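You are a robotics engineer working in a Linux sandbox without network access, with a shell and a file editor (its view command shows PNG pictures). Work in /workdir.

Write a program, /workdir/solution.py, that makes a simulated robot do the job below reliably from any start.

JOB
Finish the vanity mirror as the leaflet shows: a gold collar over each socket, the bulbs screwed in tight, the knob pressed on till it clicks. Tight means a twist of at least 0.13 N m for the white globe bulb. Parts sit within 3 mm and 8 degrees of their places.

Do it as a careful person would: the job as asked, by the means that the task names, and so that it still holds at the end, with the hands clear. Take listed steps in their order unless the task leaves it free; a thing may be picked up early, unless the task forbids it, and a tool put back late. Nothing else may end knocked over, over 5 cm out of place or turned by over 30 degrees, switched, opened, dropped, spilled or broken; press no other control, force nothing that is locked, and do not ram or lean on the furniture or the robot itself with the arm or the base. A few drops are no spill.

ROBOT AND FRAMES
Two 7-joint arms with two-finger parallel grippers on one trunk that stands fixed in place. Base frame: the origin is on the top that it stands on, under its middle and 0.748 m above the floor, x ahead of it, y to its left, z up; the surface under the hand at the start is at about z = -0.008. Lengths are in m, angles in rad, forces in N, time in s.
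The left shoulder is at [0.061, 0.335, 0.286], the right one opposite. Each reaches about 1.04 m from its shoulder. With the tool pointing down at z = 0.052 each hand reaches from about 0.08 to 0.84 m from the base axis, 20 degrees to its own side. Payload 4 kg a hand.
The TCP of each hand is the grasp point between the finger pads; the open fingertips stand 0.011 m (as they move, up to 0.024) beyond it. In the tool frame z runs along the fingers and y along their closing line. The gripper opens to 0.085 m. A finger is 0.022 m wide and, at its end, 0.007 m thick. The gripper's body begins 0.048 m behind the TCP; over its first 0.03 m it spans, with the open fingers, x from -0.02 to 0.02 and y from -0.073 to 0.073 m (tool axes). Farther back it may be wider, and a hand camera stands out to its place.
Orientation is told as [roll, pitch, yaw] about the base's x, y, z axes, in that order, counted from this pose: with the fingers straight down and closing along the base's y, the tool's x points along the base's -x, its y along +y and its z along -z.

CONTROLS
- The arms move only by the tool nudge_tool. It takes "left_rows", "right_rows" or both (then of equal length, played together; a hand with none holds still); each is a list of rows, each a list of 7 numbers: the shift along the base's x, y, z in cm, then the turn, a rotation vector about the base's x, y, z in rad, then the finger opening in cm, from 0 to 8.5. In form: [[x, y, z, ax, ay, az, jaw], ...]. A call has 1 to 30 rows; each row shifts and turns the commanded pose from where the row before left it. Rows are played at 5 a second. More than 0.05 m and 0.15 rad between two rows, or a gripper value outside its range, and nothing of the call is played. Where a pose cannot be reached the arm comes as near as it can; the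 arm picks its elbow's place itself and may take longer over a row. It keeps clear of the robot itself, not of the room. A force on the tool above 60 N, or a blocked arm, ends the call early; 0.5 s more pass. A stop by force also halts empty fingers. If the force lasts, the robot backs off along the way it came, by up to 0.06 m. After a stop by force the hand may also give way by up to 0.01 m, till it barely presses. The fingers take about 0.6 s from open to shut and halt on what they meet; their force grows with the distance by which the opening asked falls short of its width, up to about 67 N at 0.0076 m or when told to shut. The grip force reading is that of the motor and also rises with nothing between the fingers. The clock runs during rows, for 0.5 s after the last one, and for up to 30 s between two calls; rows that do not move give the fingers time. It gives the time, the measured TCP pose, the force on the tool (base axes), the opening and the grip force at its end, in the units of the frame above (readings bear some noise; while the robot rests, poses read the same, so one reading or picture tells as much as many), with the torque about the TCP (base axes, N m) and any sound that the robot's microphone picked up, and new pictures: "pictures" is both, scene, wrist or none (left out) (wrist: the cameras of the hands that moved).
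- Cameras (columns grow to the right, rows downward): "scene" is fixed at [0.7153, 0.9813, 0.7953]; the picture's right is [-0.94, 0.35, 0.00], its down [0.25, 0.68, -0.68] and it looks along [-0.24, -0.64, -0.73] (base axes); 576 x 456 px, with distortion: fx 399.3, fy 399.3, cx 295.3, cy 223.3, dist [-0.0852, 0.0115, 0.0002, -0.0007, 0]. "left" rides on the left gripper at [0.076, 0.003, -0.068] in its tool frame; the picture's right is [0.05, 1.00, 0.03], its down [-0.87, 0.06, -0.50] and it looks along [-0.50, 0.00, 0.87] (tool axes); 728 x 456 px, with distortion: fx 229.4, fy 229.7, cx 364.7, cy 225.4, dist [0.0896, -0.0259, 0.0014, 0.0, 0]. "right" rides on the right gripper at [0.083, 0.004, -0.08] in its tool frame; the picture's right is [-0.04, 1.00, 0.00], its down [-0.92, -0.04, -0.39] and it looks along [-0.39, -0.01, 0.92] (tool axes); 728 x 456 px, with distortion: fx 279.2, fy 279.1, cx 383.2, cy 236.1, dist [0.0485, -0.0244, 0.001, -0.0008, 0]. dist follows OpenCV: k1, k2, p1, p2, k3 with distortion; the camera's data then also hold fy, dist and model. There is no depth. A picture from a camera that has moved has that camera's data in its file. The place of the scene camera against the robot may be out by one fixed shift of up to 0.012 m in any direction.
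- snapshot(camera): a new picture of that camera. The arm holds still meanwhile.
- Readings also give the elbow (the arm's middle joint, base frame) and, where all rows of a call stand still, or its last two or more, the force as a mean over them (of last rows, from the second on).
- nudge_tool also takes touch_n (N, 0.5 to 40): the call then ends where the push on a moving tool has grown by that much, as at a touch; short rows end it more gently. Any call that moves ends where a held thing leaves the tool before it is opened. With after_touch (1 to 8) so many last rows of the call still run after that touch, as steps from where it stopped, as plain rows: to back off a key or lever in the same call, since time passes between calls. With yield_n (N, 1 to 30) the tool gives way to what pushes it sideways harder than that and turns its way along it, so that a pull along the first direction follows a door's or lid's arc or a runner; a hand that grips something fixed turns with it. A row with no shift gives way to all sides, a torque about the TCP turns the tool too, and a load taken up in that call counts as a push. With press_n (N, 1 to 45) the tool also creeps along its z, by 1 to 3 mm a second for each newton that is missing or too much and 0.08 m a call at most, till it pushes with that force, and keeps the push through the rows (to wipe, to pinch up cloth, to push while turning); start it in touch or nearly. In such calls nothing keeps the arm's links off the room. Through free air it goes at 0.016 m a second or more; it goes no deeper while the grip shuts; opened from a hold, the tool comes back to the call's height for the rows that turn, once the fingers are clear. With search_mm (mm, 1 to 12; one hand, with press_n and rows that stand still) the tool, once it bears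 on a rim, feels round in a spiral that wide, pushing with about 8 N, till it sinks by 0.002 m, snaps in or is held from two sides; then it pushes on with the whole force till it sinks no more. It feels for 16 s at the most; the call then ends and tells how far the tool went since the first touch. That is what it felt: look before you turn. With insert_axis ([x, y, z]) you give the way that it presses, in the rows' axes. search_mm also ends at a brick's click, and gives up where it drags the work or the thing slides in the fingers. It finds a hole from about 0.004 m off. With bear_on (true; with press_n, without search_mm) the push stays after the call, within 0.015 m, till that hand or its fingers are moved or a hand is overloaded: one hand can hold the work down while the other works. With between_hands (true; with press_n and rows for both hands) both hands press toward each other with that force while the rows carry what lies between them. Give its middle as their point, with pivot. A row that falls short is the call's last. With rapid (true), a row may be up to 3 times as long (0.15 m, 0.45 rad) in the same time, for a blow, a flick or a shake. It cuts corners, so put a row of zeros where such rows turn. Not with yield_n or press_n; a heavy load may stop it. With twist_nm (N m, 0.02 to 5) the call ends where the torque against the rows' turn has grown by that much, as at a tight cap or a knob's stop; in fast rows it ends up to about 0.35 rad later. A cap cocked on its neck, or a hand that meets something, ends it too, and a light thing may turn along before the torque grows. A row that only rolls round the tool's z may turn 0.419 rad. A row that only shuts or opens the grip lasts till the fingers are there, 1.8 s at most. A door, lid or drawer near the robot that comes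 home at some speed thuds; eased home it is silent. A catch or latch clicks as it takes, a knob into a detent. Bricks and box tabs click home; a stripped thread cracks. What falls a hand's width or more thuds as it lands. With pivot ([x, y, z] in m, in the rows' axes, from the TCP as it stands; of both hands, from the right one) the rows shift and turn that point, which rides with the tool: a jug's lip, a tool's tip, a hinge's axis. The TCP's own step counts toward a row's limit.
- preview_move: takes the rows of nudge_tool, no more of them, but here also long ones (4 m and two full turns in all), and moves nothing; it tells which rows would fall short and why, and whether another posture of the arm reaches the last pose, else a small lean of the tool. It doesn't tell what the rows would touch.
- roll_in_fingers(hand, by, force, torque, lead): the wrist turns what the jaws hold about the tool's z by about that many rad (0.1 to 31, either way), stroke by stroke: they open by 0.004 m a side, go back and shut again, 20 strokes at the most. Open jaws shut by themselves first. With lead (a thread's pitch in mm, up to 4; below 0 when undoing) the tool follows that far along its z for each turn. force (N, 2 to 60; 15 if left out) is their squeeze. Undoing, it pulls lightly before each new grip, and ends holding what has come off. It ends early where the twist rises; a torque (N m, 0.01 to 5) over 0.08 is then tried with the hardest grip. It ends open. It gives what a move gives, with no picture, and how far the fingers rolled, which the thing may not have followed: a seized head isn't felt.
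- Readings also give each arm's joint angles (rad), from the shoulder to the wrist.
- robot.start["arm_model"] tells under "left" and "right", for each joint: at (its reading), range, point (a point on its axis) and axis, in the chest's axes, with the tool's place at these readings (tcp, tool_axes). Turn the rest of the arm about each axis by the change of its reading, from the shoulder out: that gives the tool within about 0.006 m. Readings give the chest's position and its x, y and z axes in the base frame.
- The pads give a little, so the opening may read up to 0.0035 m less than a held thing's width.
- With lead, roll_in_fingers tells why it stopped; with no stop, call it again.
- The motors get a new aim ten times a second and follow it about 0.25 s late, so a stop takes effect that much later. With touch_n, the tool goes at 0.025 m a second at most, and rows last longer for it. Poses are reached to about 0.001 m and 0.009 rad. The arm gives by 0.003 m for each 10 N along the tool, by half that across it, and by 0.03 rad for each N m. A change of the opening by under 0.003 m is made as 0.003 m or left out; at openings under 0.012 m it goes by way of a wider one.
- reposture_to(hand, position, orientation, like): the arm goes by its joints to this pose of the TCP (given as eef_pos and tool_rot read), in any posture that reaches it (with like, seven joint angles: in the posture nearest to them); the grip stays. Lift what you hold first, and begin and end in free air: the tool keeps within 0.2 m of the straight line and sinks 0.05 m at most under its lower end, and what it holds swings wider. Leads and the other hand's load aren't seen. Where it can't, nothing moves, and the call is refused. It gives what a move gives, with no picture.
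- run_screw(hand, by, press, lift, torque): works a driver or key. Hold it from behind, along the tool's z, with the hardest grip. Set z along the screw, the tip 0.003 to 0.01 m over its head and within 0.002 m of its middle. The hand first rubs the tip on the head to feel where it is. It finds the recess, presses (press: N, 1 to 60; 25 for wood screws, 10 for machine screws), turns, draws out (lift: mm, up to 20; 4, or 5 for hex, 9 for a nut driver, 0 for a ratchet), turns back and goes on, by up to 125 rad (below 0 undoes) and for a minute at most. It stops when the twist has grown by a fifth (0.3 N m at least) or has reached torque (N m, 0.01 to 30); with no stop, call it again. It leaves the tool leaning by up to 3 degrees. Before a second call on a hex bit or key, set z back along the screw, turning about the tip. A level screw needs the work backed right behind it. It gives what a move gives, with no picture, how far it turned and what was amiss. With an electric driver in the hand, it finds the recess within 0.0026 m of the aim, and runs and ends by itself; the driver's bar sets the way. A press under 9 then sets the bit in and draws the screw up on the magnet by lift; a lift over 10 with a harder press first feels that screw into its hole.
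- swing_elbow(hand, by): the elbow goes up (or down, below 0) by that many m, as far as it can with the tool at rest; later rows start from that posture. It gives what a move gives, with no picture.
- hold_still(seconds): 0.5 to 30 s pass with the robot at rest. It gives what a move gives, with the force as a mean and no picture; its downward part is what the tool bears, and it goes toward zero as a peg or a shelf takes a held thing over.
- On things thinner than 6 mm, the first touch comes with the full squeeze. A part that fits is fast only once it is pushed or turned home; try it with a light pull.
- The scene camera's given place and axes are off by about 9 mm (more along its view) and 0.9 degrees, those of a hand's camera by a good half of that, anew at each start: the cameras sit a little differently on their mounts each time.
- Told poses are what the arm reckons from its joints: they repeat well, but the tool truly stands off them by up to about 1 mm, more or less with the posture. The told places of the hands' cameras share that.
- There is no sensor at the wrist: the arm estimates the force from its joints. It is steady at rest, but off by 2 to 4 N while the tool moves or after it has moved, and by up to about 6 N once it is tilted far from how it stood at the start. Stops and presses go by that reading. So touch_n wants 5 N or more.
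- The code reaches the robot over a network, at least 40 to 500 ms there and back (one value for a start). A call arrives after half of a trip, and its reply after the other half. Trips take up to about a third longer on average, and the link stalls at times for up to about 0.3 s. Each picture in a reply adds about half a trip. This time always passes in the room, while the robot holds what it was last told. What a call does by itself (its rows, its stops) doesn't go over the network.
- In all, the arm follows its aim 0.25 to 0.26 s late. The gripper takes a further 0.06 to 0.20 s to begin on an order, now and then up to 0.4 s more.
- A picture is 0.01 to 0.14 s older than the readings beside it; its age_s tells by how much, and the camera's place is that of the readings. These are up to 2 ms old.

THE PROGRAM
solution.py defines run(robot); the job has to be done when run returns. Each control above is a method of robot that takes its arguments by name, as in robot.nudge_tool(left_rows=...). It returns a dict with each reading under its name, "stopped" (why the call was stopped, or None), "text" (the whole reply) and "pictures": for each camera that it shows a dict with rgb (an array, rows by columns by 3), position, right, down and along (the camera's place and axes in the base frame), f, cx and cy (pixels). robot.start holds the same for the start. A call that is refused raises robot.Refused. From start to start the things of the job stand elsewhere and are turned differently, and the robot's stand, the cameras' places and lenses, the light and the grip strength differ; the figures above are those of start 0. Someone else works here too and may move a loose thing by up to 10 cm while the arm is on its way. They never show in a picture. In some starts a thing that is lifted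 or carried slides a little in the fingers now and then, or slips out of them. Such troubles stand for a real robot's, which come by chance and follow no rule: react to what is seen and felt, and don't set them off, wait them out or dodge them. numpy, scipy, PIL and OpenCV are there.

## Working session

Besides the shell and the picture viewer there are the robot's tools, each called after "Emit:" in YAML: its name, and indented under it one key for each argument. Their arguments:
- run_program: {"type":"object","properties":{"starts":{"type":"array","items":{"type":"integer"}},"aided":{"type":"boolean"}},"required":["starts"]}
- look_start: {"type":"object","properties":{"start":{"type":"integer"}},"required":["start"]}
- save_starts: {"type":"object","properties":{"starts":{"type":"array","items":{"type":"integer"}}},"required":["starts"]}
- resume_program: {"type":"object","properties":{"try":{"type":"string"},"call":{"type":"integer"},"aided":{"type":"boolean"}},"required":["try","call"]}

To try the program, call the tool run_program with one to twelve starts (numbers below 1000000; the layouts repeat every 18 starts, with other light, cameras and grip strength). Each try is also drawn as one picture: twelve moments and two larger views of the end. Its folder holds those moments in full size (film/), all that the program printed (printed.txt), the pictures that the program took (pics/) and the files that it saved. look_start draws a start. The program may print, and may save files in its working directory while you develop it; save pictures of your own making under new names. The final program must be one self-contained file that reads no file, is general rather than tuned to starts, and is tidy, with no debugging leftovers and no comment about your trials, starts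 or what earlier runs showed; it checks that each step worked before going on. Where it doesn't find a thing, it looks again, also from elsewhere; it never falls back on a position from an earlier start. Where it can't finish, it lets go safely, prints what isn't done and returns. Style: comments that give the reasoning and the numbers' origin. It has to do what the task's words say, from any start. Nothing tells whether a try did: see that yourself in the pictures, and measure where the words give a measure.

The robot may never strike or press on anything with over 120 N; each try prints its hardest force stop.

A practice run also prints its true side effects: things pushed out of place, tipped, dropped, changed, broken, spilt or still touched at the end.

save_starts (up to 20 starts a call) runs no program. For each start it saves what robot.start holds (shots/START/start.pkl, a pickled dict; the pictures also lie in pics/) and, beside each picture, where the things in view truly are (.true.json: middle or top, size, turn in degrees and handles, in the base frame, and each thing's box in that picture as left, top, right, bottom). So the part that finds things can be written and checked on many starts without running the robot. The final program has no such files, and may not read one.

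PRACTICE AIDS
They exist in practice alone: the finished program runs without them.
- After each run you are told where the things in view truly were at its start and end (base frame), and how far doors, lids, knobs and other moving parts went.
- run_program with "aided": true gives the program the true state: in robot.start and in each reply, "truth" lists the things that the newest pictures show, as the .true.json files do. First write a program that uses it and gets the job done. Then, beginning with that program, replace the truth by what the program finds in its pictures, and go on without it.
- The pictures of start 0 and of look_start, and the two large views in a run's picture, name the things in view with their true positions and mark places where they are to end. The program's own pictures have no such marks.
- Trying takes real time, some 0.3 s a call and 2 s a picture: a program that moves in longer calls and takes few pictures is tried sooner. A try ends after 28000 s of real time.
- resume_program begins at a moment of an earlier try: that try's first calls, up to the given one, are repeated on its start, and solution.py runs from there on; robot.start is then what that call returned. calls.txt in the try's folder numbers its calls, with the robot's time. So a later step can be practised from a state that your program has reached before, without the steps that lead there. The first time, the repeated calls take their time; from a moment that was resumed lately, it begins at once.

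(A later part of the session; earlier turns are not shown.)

```bash
cd /workdir; ls; ls dev runs | head -150
```

```text
dev
mk.sh
pics
runs
shots
solution.py
src
src_v1
src_v2
start0
v
dev:
a1.py
a2.py
a3.py
a4.py
a5.py
a6.py
a7.py
a8.py
a9.py
b1.py
b2.py
b3.py
ba0.py
base.py
c1.py
c2.py
c3.py
c4.py
c5.py
c6.py
c7.py
c8.py
c9.py
cal0.pkl
cal1.pkl
cal12.pkl
cal4.pkl
cal7.pkl
cal9.pkl
cam.py
col.py
d1.py
d2.py
d3.py
e1.py
e2.py
e3.py
e4.py
e5.py
e6.py
e7.py
ed.py
ed1.py
ed2.py
ed3.py
held.pkl
lg.py
m1.py
m2.py
mkset.py
mont.py
new0.pkl
new1.pkl
new12.pkl
new4.pkl
new7.pkl
new9.pkl
sm.py
smoke.py
t1.py
t2.py
t3.py
t4.py
t5.py
t6.py
wrap.py

runs:
002_start6
003_start0
005_start0
005_start1
005_start12
005_start4
005_start7
005_start9
006_start0
007_start0
008_start0
009_start0
009_start1
009_start2
009_start3
009_start4
009_start5
009_start6
009_start7
010_start0
011_start2
012_start2
012_start5
012_start8
013_start5
014_start5
015_start100
015_start101
015_start102
015_start103
015_start104
015_start105
016_start106
016_start107
016_start108
016_start109
016_start110
016_start111
016_start112
016_start114
017_start106
017_start110
017_start113
017_start115
017_start116
017_start117
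017_start118
017_start119
017_start120
017_start121
018_start100
018_start113
018_start117
018_start121
018_start122
018_start123
019_start100
020_start100
021_start100
022_start124
022_start125
022_start126
022_start127
022_start128
022_start129
022_start130
022_start131
022_start132
022_start133
```

```bash
cd /workdir; cat src/p1.py
```

```text
"""Finishes the vanity mirror with the left arm, in the leaflet's order: collars, knob, bulbs.

The hand's camera first calibrates itself on the mirror's six sockets, which also gives the
table's height and the size of the kit.  Each part is then measured from close by, gripped,
measured again in the fingers, lowered by touch and checked in a last picture.  A step that
fails starts over from a new look at the table.

Lengths are in metres.  Sizes are those of the kit at scale 1, measured in close-up pictures;
all parts of one kit share one scale, which the calibration finds.
"""
from dataclasses import dataclass, replace
from functools import cached_property

import cv2
import numpy as np
from scipy import ndimage
from scipy.optimize import least_squares
from scipy.spatial.transform import Rotation

MM = 0.001
SURE = 1e-6                             # the doubt about a quantity that a fit is to leave alone
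UP = np.array([0.0, 0.0, 1.0])

# The mirror, in its own axes: heights count from the table, the shaft lies toward -y.
TABLE_GUESS = -0.008                    # the task's figure, good to about 1 cm
MIRROR_HALF = (130 * MM, 120 * MM)
GLASS = (-74 * MM, 74 * MM, -63 * MM, 109 * MM)     # outer edge of its gold frame
SOCKETS = np.array([[x, y] for x in (-102, 102) for y in (-85, 0, 85)]) * MM
SHAFT = np.array([0, -92]) * MM
FACE, NUT_TOP, SHAFT_TOP, BORE_TOP, SOCKET_TOP = np.array([28, 30, 38.7, 44.5, 46]) * MM

# Colours are compared as logarithms of R, G and B: differences between neighbouring patches
# then depend neither on the exposure nor on the camera's colour cast.
LIGHT = np.float32([1, 1, 1]) / 3
YELLOW = np.float32([0.5, 0.5, -1])
PINK = np.float32([1.2, -2, 0.8])
GRAIN = 0.01            # the pictures' grain changes the light by less than this a quarter pixel


@dataclass(frozen=True, eq=False)
class Shape:
    """An upright cylinder; of a bulb, the globe.  Its place is that of its middle."""
    name: str
    radius: float
    half_height: float
    bevel: float
    edge: np.ndarray        # the colour that grows outward across its outline; None for any
    contrast: float         # the least likeness that counts: about half of what it usually shows


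BORE = Shape("socket", 7.3 * MM, 0.0, 0.0, LIGHT - YELLOW / 3, 0.15)
COLLAR = Shape("collar", 17.8 * MM, 8 * MM, 1.0 * MM, -YELLOW, 0.13)
KNOB = Shape("knob", 11.8 * MM, 8.5 * MM, 0.5 * MM, LIGHT, 0.35)
BULB = Shape("bulb", 20.3 * MM, 20.3 * MM, 0.0, None, 0.14)
STEM = 42 * MM                          # from the globe's middle to the bulb's tip
THREAD = 6.5 * MM                       # its radius
TRAY_FLOOR, TRAY_RIM, GLOBE_IN_TRAY = np.array([3.7, 15, 48]) * MM
GLOBE_LOOSE, GLOBE_TIGHT = np.array([80.5, 72]) * MM    # in a socket, before and after screwing
PITCH = 2.8 * MM


def unit(vectors):
    return vectors / np.linalg.norm(vectors, axis=-1, keepdims=True)


def heading(angle):
    """Level unit vectors at these angles from the base's x."""
    return np.stack([np.cos(angle), np.sin(angle), np.zeros_like(angle)], -1)


def ring(count):
    return heading(np.arange(count) * 2 * np.pi / count)


def apart(a, b):
    """Distance seen from above."""
    return np.linalg.norm(np.asarray(a)[..., :2] - np.asarray(b)[..., :2], axis=-1)


def grid(middle, half, step, yaw=0.0):
    """A level square of points; rows run along its y, columns along its x."""
    count = round(half / step)
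    ticks = np.arange(-count, count + 1) * step
    return (middle + ticks[None, :, None] * heading(yaw)
            + ticks[:, None, None] * heading(yaw + np.pi / 2))


def robust_solve(matrix, values, spread):
    """Least squares that shrugs off stray edges; spread is each unknown's expected size."""
    weights = np.ones(len(values))
    for tolerance in np.array([2, 1, 0.6, 0.4, 0.3, 0.3, 0.3]) * MM:
        rows = np.vstack([matrix * weights[:, None], np.diag(MM / np.asarray(spread))])
        wanted = np.r_[values * weights, np.zeros(len(spread))]
        answer = np.linalg.lstsq(rows, wanted, rcond=None)[0]
        misses = values - matrix @ answer
        weights = 1 / np.hypot(1, misses / tolerance)
    return answer, misses


@dataclass(frozen=True)
class Mirror:
    x: float
    y: float
    table: float
    yaw: float
    scale: float

    def point(self, xy, height):
        """Base frame place of points given in the mirror's own axes."""
        xy = np.asarray(xy, float)
        offset = (xy[..., :1] * heading(self.yaw) + xy[..., 1:] * heading(self.yaw + np.pi / 2)
                  + height * UP)
        return np.array([self.x, self.y, self.table]) + self.scale * offset

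    def turned(self, angle, pivot):
        """The mirror turned about one of its own points."""
        other = replace(self, yaw=self.yaw + angle)
        return other.shifted(self.point(pivot, 0) - other.point(pivot, 0))

    def shifted(self, shift):
        return replace(self, x=self.x + shift[0], y=self.y + shift[1])

    def level(self, height):
        return self.table + self.scale * height

    def covers(self, points, margin=0.0):
        offset = (points - self.point((0, 0), 0)) / self.scale
        return ((abs(offset @ heading(self.yaw)) < MIRROR_HALF[0] + margin)
                & (abs(offset @ heading(self.yaw + np.pi / 2)) < MIRROR_HALF[1] + margin))


# ---------------------------------------------------------------------------------- seeing

def fingertip(opening):
    """How far the fingertips stand beyond the TCP: they swing back as the jaws open."""
    return np.interp(opening, [0.024, 0.035, 0.045, 0.06, 0.085],
                     [0.0237, 0.0228, 0.0215, 0.0187, 0.011])


class View:
    """One picture and the place it was taken from.  What the hand hides reads as NaN."""

    def __init__(self, picture, mount=np.zeros(6), hand=None):
        self.picture = picture
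        self.hand = hand                # TCP, tool axes and opening, for the hand's camera
        self.remount(mount)

    def remount(self, mount):
        """Corrects the told camera pose by a shift and a turn in the camera's own axes."""
        told = np.stack([self.picture[axis] for axis in ("right", "down", "along")], 1)
        self.eye = self.picture["position"] + told @ mount[:3]
        self.axes = told @ Rotation.from_rotvec(mount[3:]).as_matrix()

    def pixels(self, points):
        lens = self.picture
        local = (points - self.eye.astype(points.dtype)) @ self.axes.astype(points.dtype)
        depth = np.maximum(local[..., 2], MM)
        x, y = local[..., 0] / depth, local[..., 1] / depth
        k1, k2, p1, p2, k3 = map(float, lens["dist"])
        r2 = np.minimum(x * x + y * y, 3.0)     # farther out the polynomial folds back
        gain = 1 + r2 * (k1 + r2 * (k2 + r2 * k3)) + 2 * p1 * y + 2 * p2 * x
        return np.stack([float(lens["cx"]) + float(lens["f"]) * (x * gain + p2 * r2),
                         float(lens["cy"]) + float(lens["fy"]) * (y * gain + p1 * r2)], -1)

    def behind_hand(self):
        """The pixels that the gripper covers, with about 2 mm to spare."""
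        tcp, tool, opening = self.hand
        tip, pad = fingertip(opening) / MM + 2, opening / 2 / MM - 1
        # Each piece spans two sections, in mm of the tool's axes: z, inner y, outer y, half x.
        pieces = [[(tip, pad, pad + 11, 13), (tip - 42, pad, pad + 28, 15)],       # finger
                  [(tip - 42, pad + 4, pad + 32, 20), (-48, 8, 73, 21)],           # its links
                  [(-46, 0, 73, 22), (-62, 0, 73, 40)]]                            # body
        mask = np.zeros(self.picture["rgb"].shape[:2], np.uint8)
        for piece in pieces:
            for side in (-1, 1):
                corners = np.array([[x, side * y, z] for z, inner, outer, half in piece
                                    for x in (-half, half) for y in (inner, outer)]) * MM
                hull = cv2.convexHull(np.int32(self.pixels(tcp + corners @ tool.T).round()))
                cv2.fillConvexPoly(mask, hull, 1)
        return mask > 0

    @cached_property
    def rgb(self):
        image = np.float32(self.picture["rgb"])
        if self.hand is not None:
            image[self.behind_hand()] = np.nan
        return image

    @cached_property
    def log(self):
        # The added 6 keeps the grain of black things small.
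        return np.log(cv2.GaussianBlur(self.rgb, (3, 3), 0.8) + 6)

    @cached_property
    def usual_pink(self):
        return np.nanpercentile(self.log[::8, ::8] @ PINK, 35)

    def sample(self, image, points):
        """The image's colours where these points (any array of them) are seen."""
        flat = np.float32(self.pixels(points)).reshape(len(points), -1, 2)
        colours = cv2.remap(image, np.clip(flat, -9, 9999), None, cv2.INTER_LINEAR,
                            borderValue=(np.nan,) * 3)
        return colours.reshape(points.shape)

    def edges(self, points, outward, span, colour):
        """How far outward of each point, within span, the colour grows fastest; else NaN.

        With no colour any change counts: a white globe may be lighter or darker than its ground.
        """
        pixel = np.linalg.norm(points.mean(0) - self.eye) / self.picture["f"]
        step = pixel / 4
        count = int(span / step) + 6
        offsets = np.arange(-count, count + 1) * step
        colours = self.sample(self.rgb, points[:, None] + offsets[:, None] * outward[:, None])
        slope = ndimage.gaussian_filter(colours, (0.7, 3, 0), order=(0, 1, 0), truncate=2,
                                        mode=("wrap", "nearest", "nearest"))[:, 5:-5]
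        level = colours[:, 5:-5] + 6
        if colour is None:
            slope = slope / level
            strength = np.sqrt((slope @ LIGHT) ** 2 + (2 * slope @ YELLOW) ** 2
                               + (slope @ PINK) ** 2)
        else:
            strength = slope @ colour / (level[:, [count - 5]] @ LIGHT)
        best = np.clip(np.nan_to_num(strength).argmax(1), 1, strength.shape[1] - 2)
        before, peak, after = (strength[np.arange(len(points)), best + i] for i in (-1, 0, 1))
        found = (peak > GRAIN) & (peak > before) & (peak >= after)
        bend = np.where(found, 2 * peak - before - after, np.nan)
        return offsets[5 + best] + step * (after - before) / (2 * bend)


def outline(shape, scale, places, eye, count):
    """Points on a shape's outline as seen from eye, and the outward direction at each."""
    places = np.asarray(places)[..., None, :]
    around = ring(count).astype(places.dtype)
    sight = places - eye.astype(places.dtype)
    radius = float(shape.radius * scale)
    if shape is not BULB:
        # Where the wall faces away its top edge bounds the shape, elsewhere its foot.
        away = (around * sight).sum(-1) + radius > 0
        points = places + radius * around
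        points[..., 2] += np.where(away, 1, -1) * (shape.half_height - shape.bevel) * scale
        return points, np.broadcast_to(around, points.shape)
    sine = radius / np.linalg.norm(sight, axis=-1, keepdims=True)
    sight = unit(sight)
    across = unit(np.cross(sight, around[0]))
    rim = around[:, :1] * across + around[:, 1:2] * np.cross(sight, across)
    outward = np.sqrt(1 - sine ** 2) * rim - sine * sight
    return places + radius * outward, outward


def fit_shape(views, shape, scale, place, span=4 * MM, height_doubt=SURE):
    """Moves a shape onto its edges in the views.

    Returns its place and the share of its outline that is borne out within 0.7 mm.
    """
    place, growth, share = np.array(place, float), 0.0, 0.0
    for reach in (span, span / 2 + MM / 2, 1.5 * MM):
        rows, offsets = [], []
        for view in views:
            points, outward = outline(shape, scale, place, view.eye, 48)
            found = view.edges(points + growth * outward, outward, reach, shape.edge)
            seen = ~np.isnan(found)
            if seen.any():
                # Only the part of a shift that is square to the line of sight shows.
                sight = points - view.eye
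                normal = outward - UP * ((outward * sight).sum(1) / sight[:, 2])[:, None]
                rows.append(np.c_[normal, np.ones(48)][seen])
                offsets.append(found[seen] + growth)
        if not rows:
            return place, 0.0
        answer, misses = robust_solve(np.vstack(rows), np.concatenate(offsets),
                                      [span, span, height_doubt, MM])
        place, growth = place + answer[:3], answer[3]
        share = np.sum(abs(misses) < 0.7 * MM) / (48 * len(rows))
    return place, share


def likeness(view, shape, scale, places):
    """How clearly the view shows the shape at each place: its contrast most of the way round."""
    points, outward = outline(shape, scale, np.float32(places), view.eye, 12)
    step = (view.sample(view.log, points - 2.5 * MM * outward)
            - view.sample(view.log, points + 2.5 * MM * outward))
    if shape is COLLAR:
        contrast = step @ YELLOW
    elif shape is BULB:
        contrast = np.sqrt(np.maximum(step @ LIGHT, 0) ** 2 + (step @ YELLOW) ** 2
                           + np.minimum(step @ PINK, 0) ** 2)
    else:
        contrast = -step @ LIGHT - abs(step @ YELLOW)
    ranked = np.sort(contrast, -1)                      # NaN sorts last
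    return np.where(np.isnan(ranked[..., 8]), np.nan, ranked[..., 1:5].mean(-1))


def find_shapes(view, shape, scale, places):
    """Clearness and place of the shapes that the view shows on a grid of places."""
    score = np.nan_to_num(likeness(view, shape, scale, places))
    peaks = (score == ndimage.maximum_filter(score, 11)) & (score > shape.contrast)
    found = []
    for contrast, place in sorted(zip(score[peaks], places[peaks]), key=lambda p: -p[0])[:20]:
        place, share = fit_shape([view], shape, scale, place)
        clearness = contrast * (0.5 + share)
        if share > 0.5 and clearness > 1.3 * shape.contrast:
            found.append((clearness, place))
    return found


def find_rims(view, middle, radius, parts, scale):
    """Direction and distance of the tray's rims from a part of this radius; middle is rim-high.

    A rim shows as a long straight edge, where the light changes by over 3 percent a
    millimetre.  The parts' shadows can be as steep, but outward they only get lighter.
    """
    yaws, ticks = np.radians(np.arange(0, 360, 3)), np.arange(-45, 46) * MM
    steepness = np.zeros((len(yaws), len(ticks)))
    for row, yaw in zip(steepness, yaws):
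        points = grid(middle, ticks[-1], MM, yaw)[::2]
        slope = np.gradient(view.sample(view.log, points) @ LIGHT, axis=1)
        for shape, place in parts:
            for z in place[2] + np.array([-1, 0, 1]) * shape.half_height * scale:
                passing = points + (view.eye - points) * (z - middle[2]) / (view.eye - middle)[2]
                slope[apart(passing, place) < shape.radius * scale + 2.5 * MM] = np.nan
        lines = (np.isfinite(slope).mean(0) > 0.4) & (ticks > radius - 3 * MM)
        row[lines] = np.nanmedian(slope[:, lines], 0)
    steepness = abs(steepness) * (ndimage.minimum_filter1d(steepness, 9) < -0.02)
    # The nearest edge counts, in the direction in which it is sharpest.
    weighted = (steepness * (steepness > 0.03) / np.maximum(ticks, radius) ** 2).max(1)
    peaks = (weighted > 0) & (weighted == ndimage.maximum_filter1d(weighted, 31, mode="wrap"))
    return [(heading(yaw), max(radius, ticks[row > 0.03][0]))
            for yaw, row in zip(yaws[peaks], steepness[peaks])]


def find_slide(view, scale, globe, yaw):
    """How far a held bulb has shifted and tilted, by the round end of its thread; 0 if unclear.

    It either slides across the fingers or rolls up one pad, which swings the thread sideways.
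    """
    tilts, slides = np.mgrid[-0.24:0.245:0.01, -5 * MM:5.1 * MM:MM / 2][..., None]
    shifts = slides * heading(yaw) + abs(tilts) * BULB.radius * scale * UP
    down = np.sin(tilts) * heading(yaw + np.pi / 2) - np.cos(tilts) * UP
    ends = globe + shifts + scale * (STEM + MM - THREAD) * down
    sight = unit(ends - view.eye)
    across = unit(np.cross(sight, down))
    angles = np.radians(np.linspace(-70, 70, 15)).reshape(-1, 1, 1, 1)
    outward = np.cos(angles) * np.cross(across, sight) + np.sin(angles) * across
    step = (view.sample(view.log, ends + (scale * THREAD + MM) * outward)
            - view.sample(view.log, ends + (scale * THREAD - MM) * outward))
    # Grey metal in the hand's shadow: its ground is lighter or more colourful.
    contrast = np.linalg.norm(np.maximum(step @ np.c_[LIGHT, 2 * YELLOW, PINK], 0), axis=-1)
    score = np.nan_to_num(np.sort(contrast, 0)[1:8].mean(0))
    best = np.unravel_index(score.argmax(), score.shape)
    if score[best] <= 1.5 * score[abs(tilts - tilts[best])[..., 0] > 0.085].max():
        return np.zeros(3), 0.0
    return shifts[best], tilts[best][0]


def mirror_likeness(pink):
    """Scores each cell of a 5 mm map as the middle of a mirror that lies square to the map.

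    The mirror shows as three broad pink bands; its glass and its surroundings are not pink.
    """
    layers = np.dstack([np.nan_to_num(pink), np.float32(~np.isnan(pink))])

    def mean(x, y, width, depth):                       # a patch of the mirror, in mm
        sums = cv2.blur(layers, (width // 5, depth // 5), borderType=cv2.BORDER_CONSTANT)
        means = sums[..., 0] / np.where(sums[..., 1] > 0.3, sums[..., 1], np.nan)
        return np.roll(means, (-y // 5, -x // 5), (0, 1))

    bands = np.array([mean(-100, 0, 45, 225), mean(100, 0, 45, 225), mean(0, -90, 155, 45)])
    rest = np.array([mean(0, 25, 135, 155), mean(-145, 0, 15, 225), mean(145, 0, 15, 225),
                     mean(0, -135, 245, 15), mean(0, 135, 245, 15)])
    rest = np.where(np.isnan(rest), rest[0], rest)
    return np.nan_to_num((bands.min(0) + bands.mean(0) - rest.max(0) - rest.mean(0)) / 2, nan=-1)


def spot_mirror(view, middle, half, scale=1.0, yaws=np.radians(np.arange(0, 360, 3))):
    """The likeliest mirror near a point of the table, to about 1 cm, and how clear it is."""
    best, best_score = None, -np.inf
    for yaw in yaws:
        points = grid(middle + scale * FACE * UP, half, 5 * MM * scale, yaw)
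        colours = view.sample(view.log, np.float32(points))
        pink = np.clip(colours @ PINK - view.usual_pink, 0, 0.4)
        # Purple cloth is just as poor in green, but holds more blue than red.
        score = mirror_likeness(pink * (colours[..., 0] > colours[..., 2]))
        at = np.unravel_index(score.argmax(), score.shape)
        if score[at] > best_score:
            best, best_score = Mirror(*points[at][:2], middle[2], yaw, scale), score[at]
    return best, best_score


def fit_frame(view, mirror, span, scale_doubt=SURE):
    """Moves the mirror onto the gold frame of its glass; also gives the share borne out."""
    left, right, low, high = GLASS
    corners = np.array([[left, low], [right, low], [right, high], [left, high], [left, low]])
    along = np.linspace(0.06, 0.94, 24)[:, None]
    frame = np.vstack([a + along * (b - a) for a, b in zip(corners, corners[1:])])
    share = 0.0
    for reach in (span, span / 3 + MM, 2 * MM):
        points = mirror.point(frame, FACE)
        outward = heading(mirror.yaw + np.repeat([-1, 0, 1, 2], 24) * np.pi / 2)
        offsets = view.edges(points, outward, reach, PINK - YELLOW)
        seen = ~np.isnan(offsets)
        lever = points - mirror.point((0, 0), FACE)
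        rows = np.c_[outward[:, :2], np.cross(lever, outward)[:, 2], (lever * outward).sum(1)]
        (dx, dy, turn, growth), misses = robust_solve(rows[seen], offsets[seen],
                                                      [span, span, 0.1, scale_doubt])
        mirror = Mirror(mirror.x + dx, mirror.y + dy, mirror.table, mirror.yaw + turn,
                        mirror.scale * (1 + growth))
        share = np.sum(abs(misses) < 1.5 * MM) / len(frame)
    return mirror, share


def find_near(view, shape, scale, expected, span):
    """The shape's place within span of where it is expected; None unless it shows clearly."""
    # Beyond 50 degrees from the vertical the near rim of a socket hides its bore's edge.
    if unit(view.eye - expected)[2] < np.cos(np.radians(50)):
        return None
    places = grid(expected, span, MM)
    score = np.nan_to_num(likeness(view, shape, scale, places), nan=-1)
    likeliest = places[np.unravel_index(score.argmax(), score.shape)]
    place, share = max((fit_shape([view], shape, scale, start, 2 * MM)
                        for start in (likeliest, expected)), key=lambda fit: fit[1])
    return place if score.max() > shape.contrast and share > 0.75 else None


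def calibrate(views, mirror):
    """Fits the camera's mount and the mirror's place, height and scale to the six bores.

    The told place of the camera is out by many millimetres, but by the same in every
    picture; views from several sides and leans tell that error from the mirror's place.
    """
    mount = np.zeros(6)
    for rough in (True, False, False):
        sightings = []
        for view in views:
            guess = fit_frame(view, mirror, 16 * MM, 0.1)[0] if rough else mirror
            for socket, expected in enumerate(guess.point(SOCKETS, BORE_TOP)):
                bore = find_near(view, BORE, guess.scale, expected, (8 if rough else 2) * MM)
                if bore is not None:
                    sightings.append((view, socket, view.pixels(bore)))
        if len(sightings) < 18:
            return None

        def misses(unknowns):
            bores = Mirror(*unknowns[:5]).point(SOCKETS, BORE_TOP)
            for view in views:
                view.remount(unknowns[5:])
            return np.concatenate([view.pixels(bores[socket]) - pixel
                                   for view, socket, pixel in sightings] + [10 * unknowns[5:]])

        first = [mirror.x, mirror.y, mirror.table, mirror.yaw, mirror.scale, *mount]
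        answer = least_squares(misses, first, loss="soft_l1", f_scale=0.5, x_scale=0.01).x
        error = np.median(abs(misses(answer)))
        mirror, mount = Mirror(*answer[:5]), answer[5:]
    return (mirror, mount) if error < 0.6 else None
```

```bash
cd /workdir; cat src/p2.py
```

```text
# ---------------------------------------------------------------------------------- moving

# From the arm's model: the wrist lies 0.3095 behind the TCP and keeps between 0.243 and 0.735
# from the shoulder.  About a centimetre is left at either end.
SHOULDER = np.array([0.06, 0.33, 0.286])
WRIST = np.array([0, 0, -0.3095])
REACH = (0.255, 0.724)
OPEN = 0.085


class Setback(Exception):
    """A step went wrong and has to start over."""


def tool_axes(yaw, lean, roll):
    """The hand leans about its closing line, so that the pads stay square to upright parts.

    A positive lean raises the camera and puts the wrist on the side that yaw points to.  Roll
    tips the closing line, to right a part that has tilted in the fingers.
    """
    return Rotation.from_euler("yxz", [lean, roll, yaw]).as_matrix() @ np.diag([-1.0, 1.0, -1.0])


def bearing(place):
    return np.arctan2(place[1] - SHOULDER[1], place[0] - SHOULDER[0])


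@dataclass(frozen=True)
class Pose:
    tcp: np.ndarray
    yaw: float
    lean: float = 0.0
    roll: float = 0.0

    @classmethod
    def putting(cls, point, place, yaw, lean=0.0, roll=0.0):
        """The pose that puts a point, given in the tool's axes, at a place."""
        return cls(place - tool_axes(yaw, lean, roll) @ point, yaw, lean, roll)

    @property
    def angles(self):
        return np.array([self.yaw, self.lean, self.roll])

    @cached_property
    def axes(self):
        return tool_axes(*self.angles)

    def carrying(self, points):
        return self.tcp + points @ self.axes.T

    def shifted(self, shift):
        return replace(self, tcp=self.tcp + shift)

    def at_height(self, z):
        return self.shifted((z - self.tcp[2]) * UP)

    def reachable(self):
        wrist = self.carrying(WRIST)
        # The last joint is at its stop where the yaw equals the arm's bearing; how the elbow
        # swings moves that by some 0.3 rad.
        return (REACH[0] - MM < np.linalg.norm(wrist - SHOULDER) < REACH[1] + MM
                and 0.5 < bearing(wrist) - self.yaw < 2 * np.pi - 0.5)

    def within_reach(self):
        """This pose, moved level toward the shoulder or from it as far as the arm needs."""
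        wrist = self.carrying(WRIST)
        near, far = np.sqrt(np.maximum(np.square(REACH) - (wrist[2] - SHOULDER[2]) ** 2, 0.03))
        radius = apart(wrist, SHOULDER)
        return self.shifted((np.clip(radius, near, far) - radius) * heading(bearing(wrist)))


class Arm:
    """The left arm.  Rows count from the commanded pose, which is not told, so it is tracked."""

    def __init__(self, robot):
        self.robot = robot
        self.reply = robot.start
        self.mount = np.zeros(6)
        self.opening = OPEN
        self.snaps = 0                  # how many the microphone has picked up
        self.aim = Pose(self.tcp, self.reply["left_tool_rot"][2], self.reply["left_tool_rot"][1])
        self.aim_axes = self.axes

    @property
    def tcp(self):
        return np.array(self.reply["left_eef_pos"])

    @property
    def axes(self):
        turn = Rotation.from_euler("xyz", self.reply["left_tool_rot"])
        return turn.as_matrix() @ tool_axes(0, 0, 0)

    @property
    def width(self):
        return self.reply["left_gripper_width"]

    @property
    def holding(self):
        """Parts are gripped by asking for at least 8 mm less than their width."""
        return self.width > self.opening + 3.5 * MM

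    @property
    def push(self):
        return self.reply["left_force"][2]

    @property
    def twist(self):
        return self.reply["left_ft_torque"][2]

    def view(self):
        """The picture that came with the last reply."""
        return View(self.reply["pictures"]["left"], self.mount, (self.tcp, self.axes, self.width))

    def send(self, rows, look=False, **guard):
        rows = [[float(value) for value in (*row, self.opening * 100)] for row in rows]
        self.reply = self.robot.nudge_tool(left_rows=rows, pictures="wrist" if look else "none",
                                           **guard)
        self.snaps += "snap" in str(self.reply.get("heard"))

    def grip(self, opening):
        self.opening = min(opening, OPEN)
        self.send(np.zeros((2, 6)))

    def take_stock(self):
        """Corrects the tracked command, at rest in free air; readings scatter 0.4 mm about it."""
        error = Rotation.from_matrix(self.axes @ self.aim_axes.T).as_rotvec()
        self.aim = self.aim.shifted(0.4 * (self.tcp - self.aim.tcp))
        self.aim_axes = Rotation.from_rotvec(0.4 * error).as_matrix() @ self.aim_axes

    def move(self, *goals, step=0.03, turn=0.14, look=False, **guard):
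        """Goes through the goals by rows of step and turn; True if the guard stopped it."""
        path = [self.aim]
        for goal in goals:
            start = path[-1]
            shift, swing = goal.tcp - start.tcp, goal.angles - start.angles
            count = int(max(np.linalg.norm(shift) / step, np.linalg.norm(swing) / turn)) + 1
            between = [Pose(start.tcp + part * shift, *(start.angles + part * swing))
                       for part in np.arange(1, count) / count]
            path += [pose.within_reach() for pose in between] + [goal]
        if look:
            path += [path[-1]] * 2      # the arm has to be at rest for the picture
        while path:
            poses, path = path[:30], path[30:]
            if self.play(poses, look and not path, guard):
                return True
        return False

    def play(self, poses, look, guard):
        rows, tcp, axes = [], self.aim.tcp, self.aim_axes
        for pose in poses:
            turn = Rotation.from_matrix(pose.axes @ axes.T).as_rotvec()
            rows.append([*(pose.tcp - tcp) * 100, *turn])
            tcp, axes = pose.tcp, pose.axes
        self.send(rows, look, **guard)
        if self.reply["stopped"] is None and apart(self.tcp, tcp) < 0.01:
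            self.aim, self.aim_axes = poses[-1], axes
            return False
        # After a stop the robot takes the pose that it has got to as the command.
        nearest = min(poses, key=lambda pose: abs(pose.axes - self.axes).sum())
        self.aim, self.aim_axes = replace(nearest, tcp=self.tcp), self.axes
        if not guard:
            raise Setback("the arm was stopped on its way")
        return True
```

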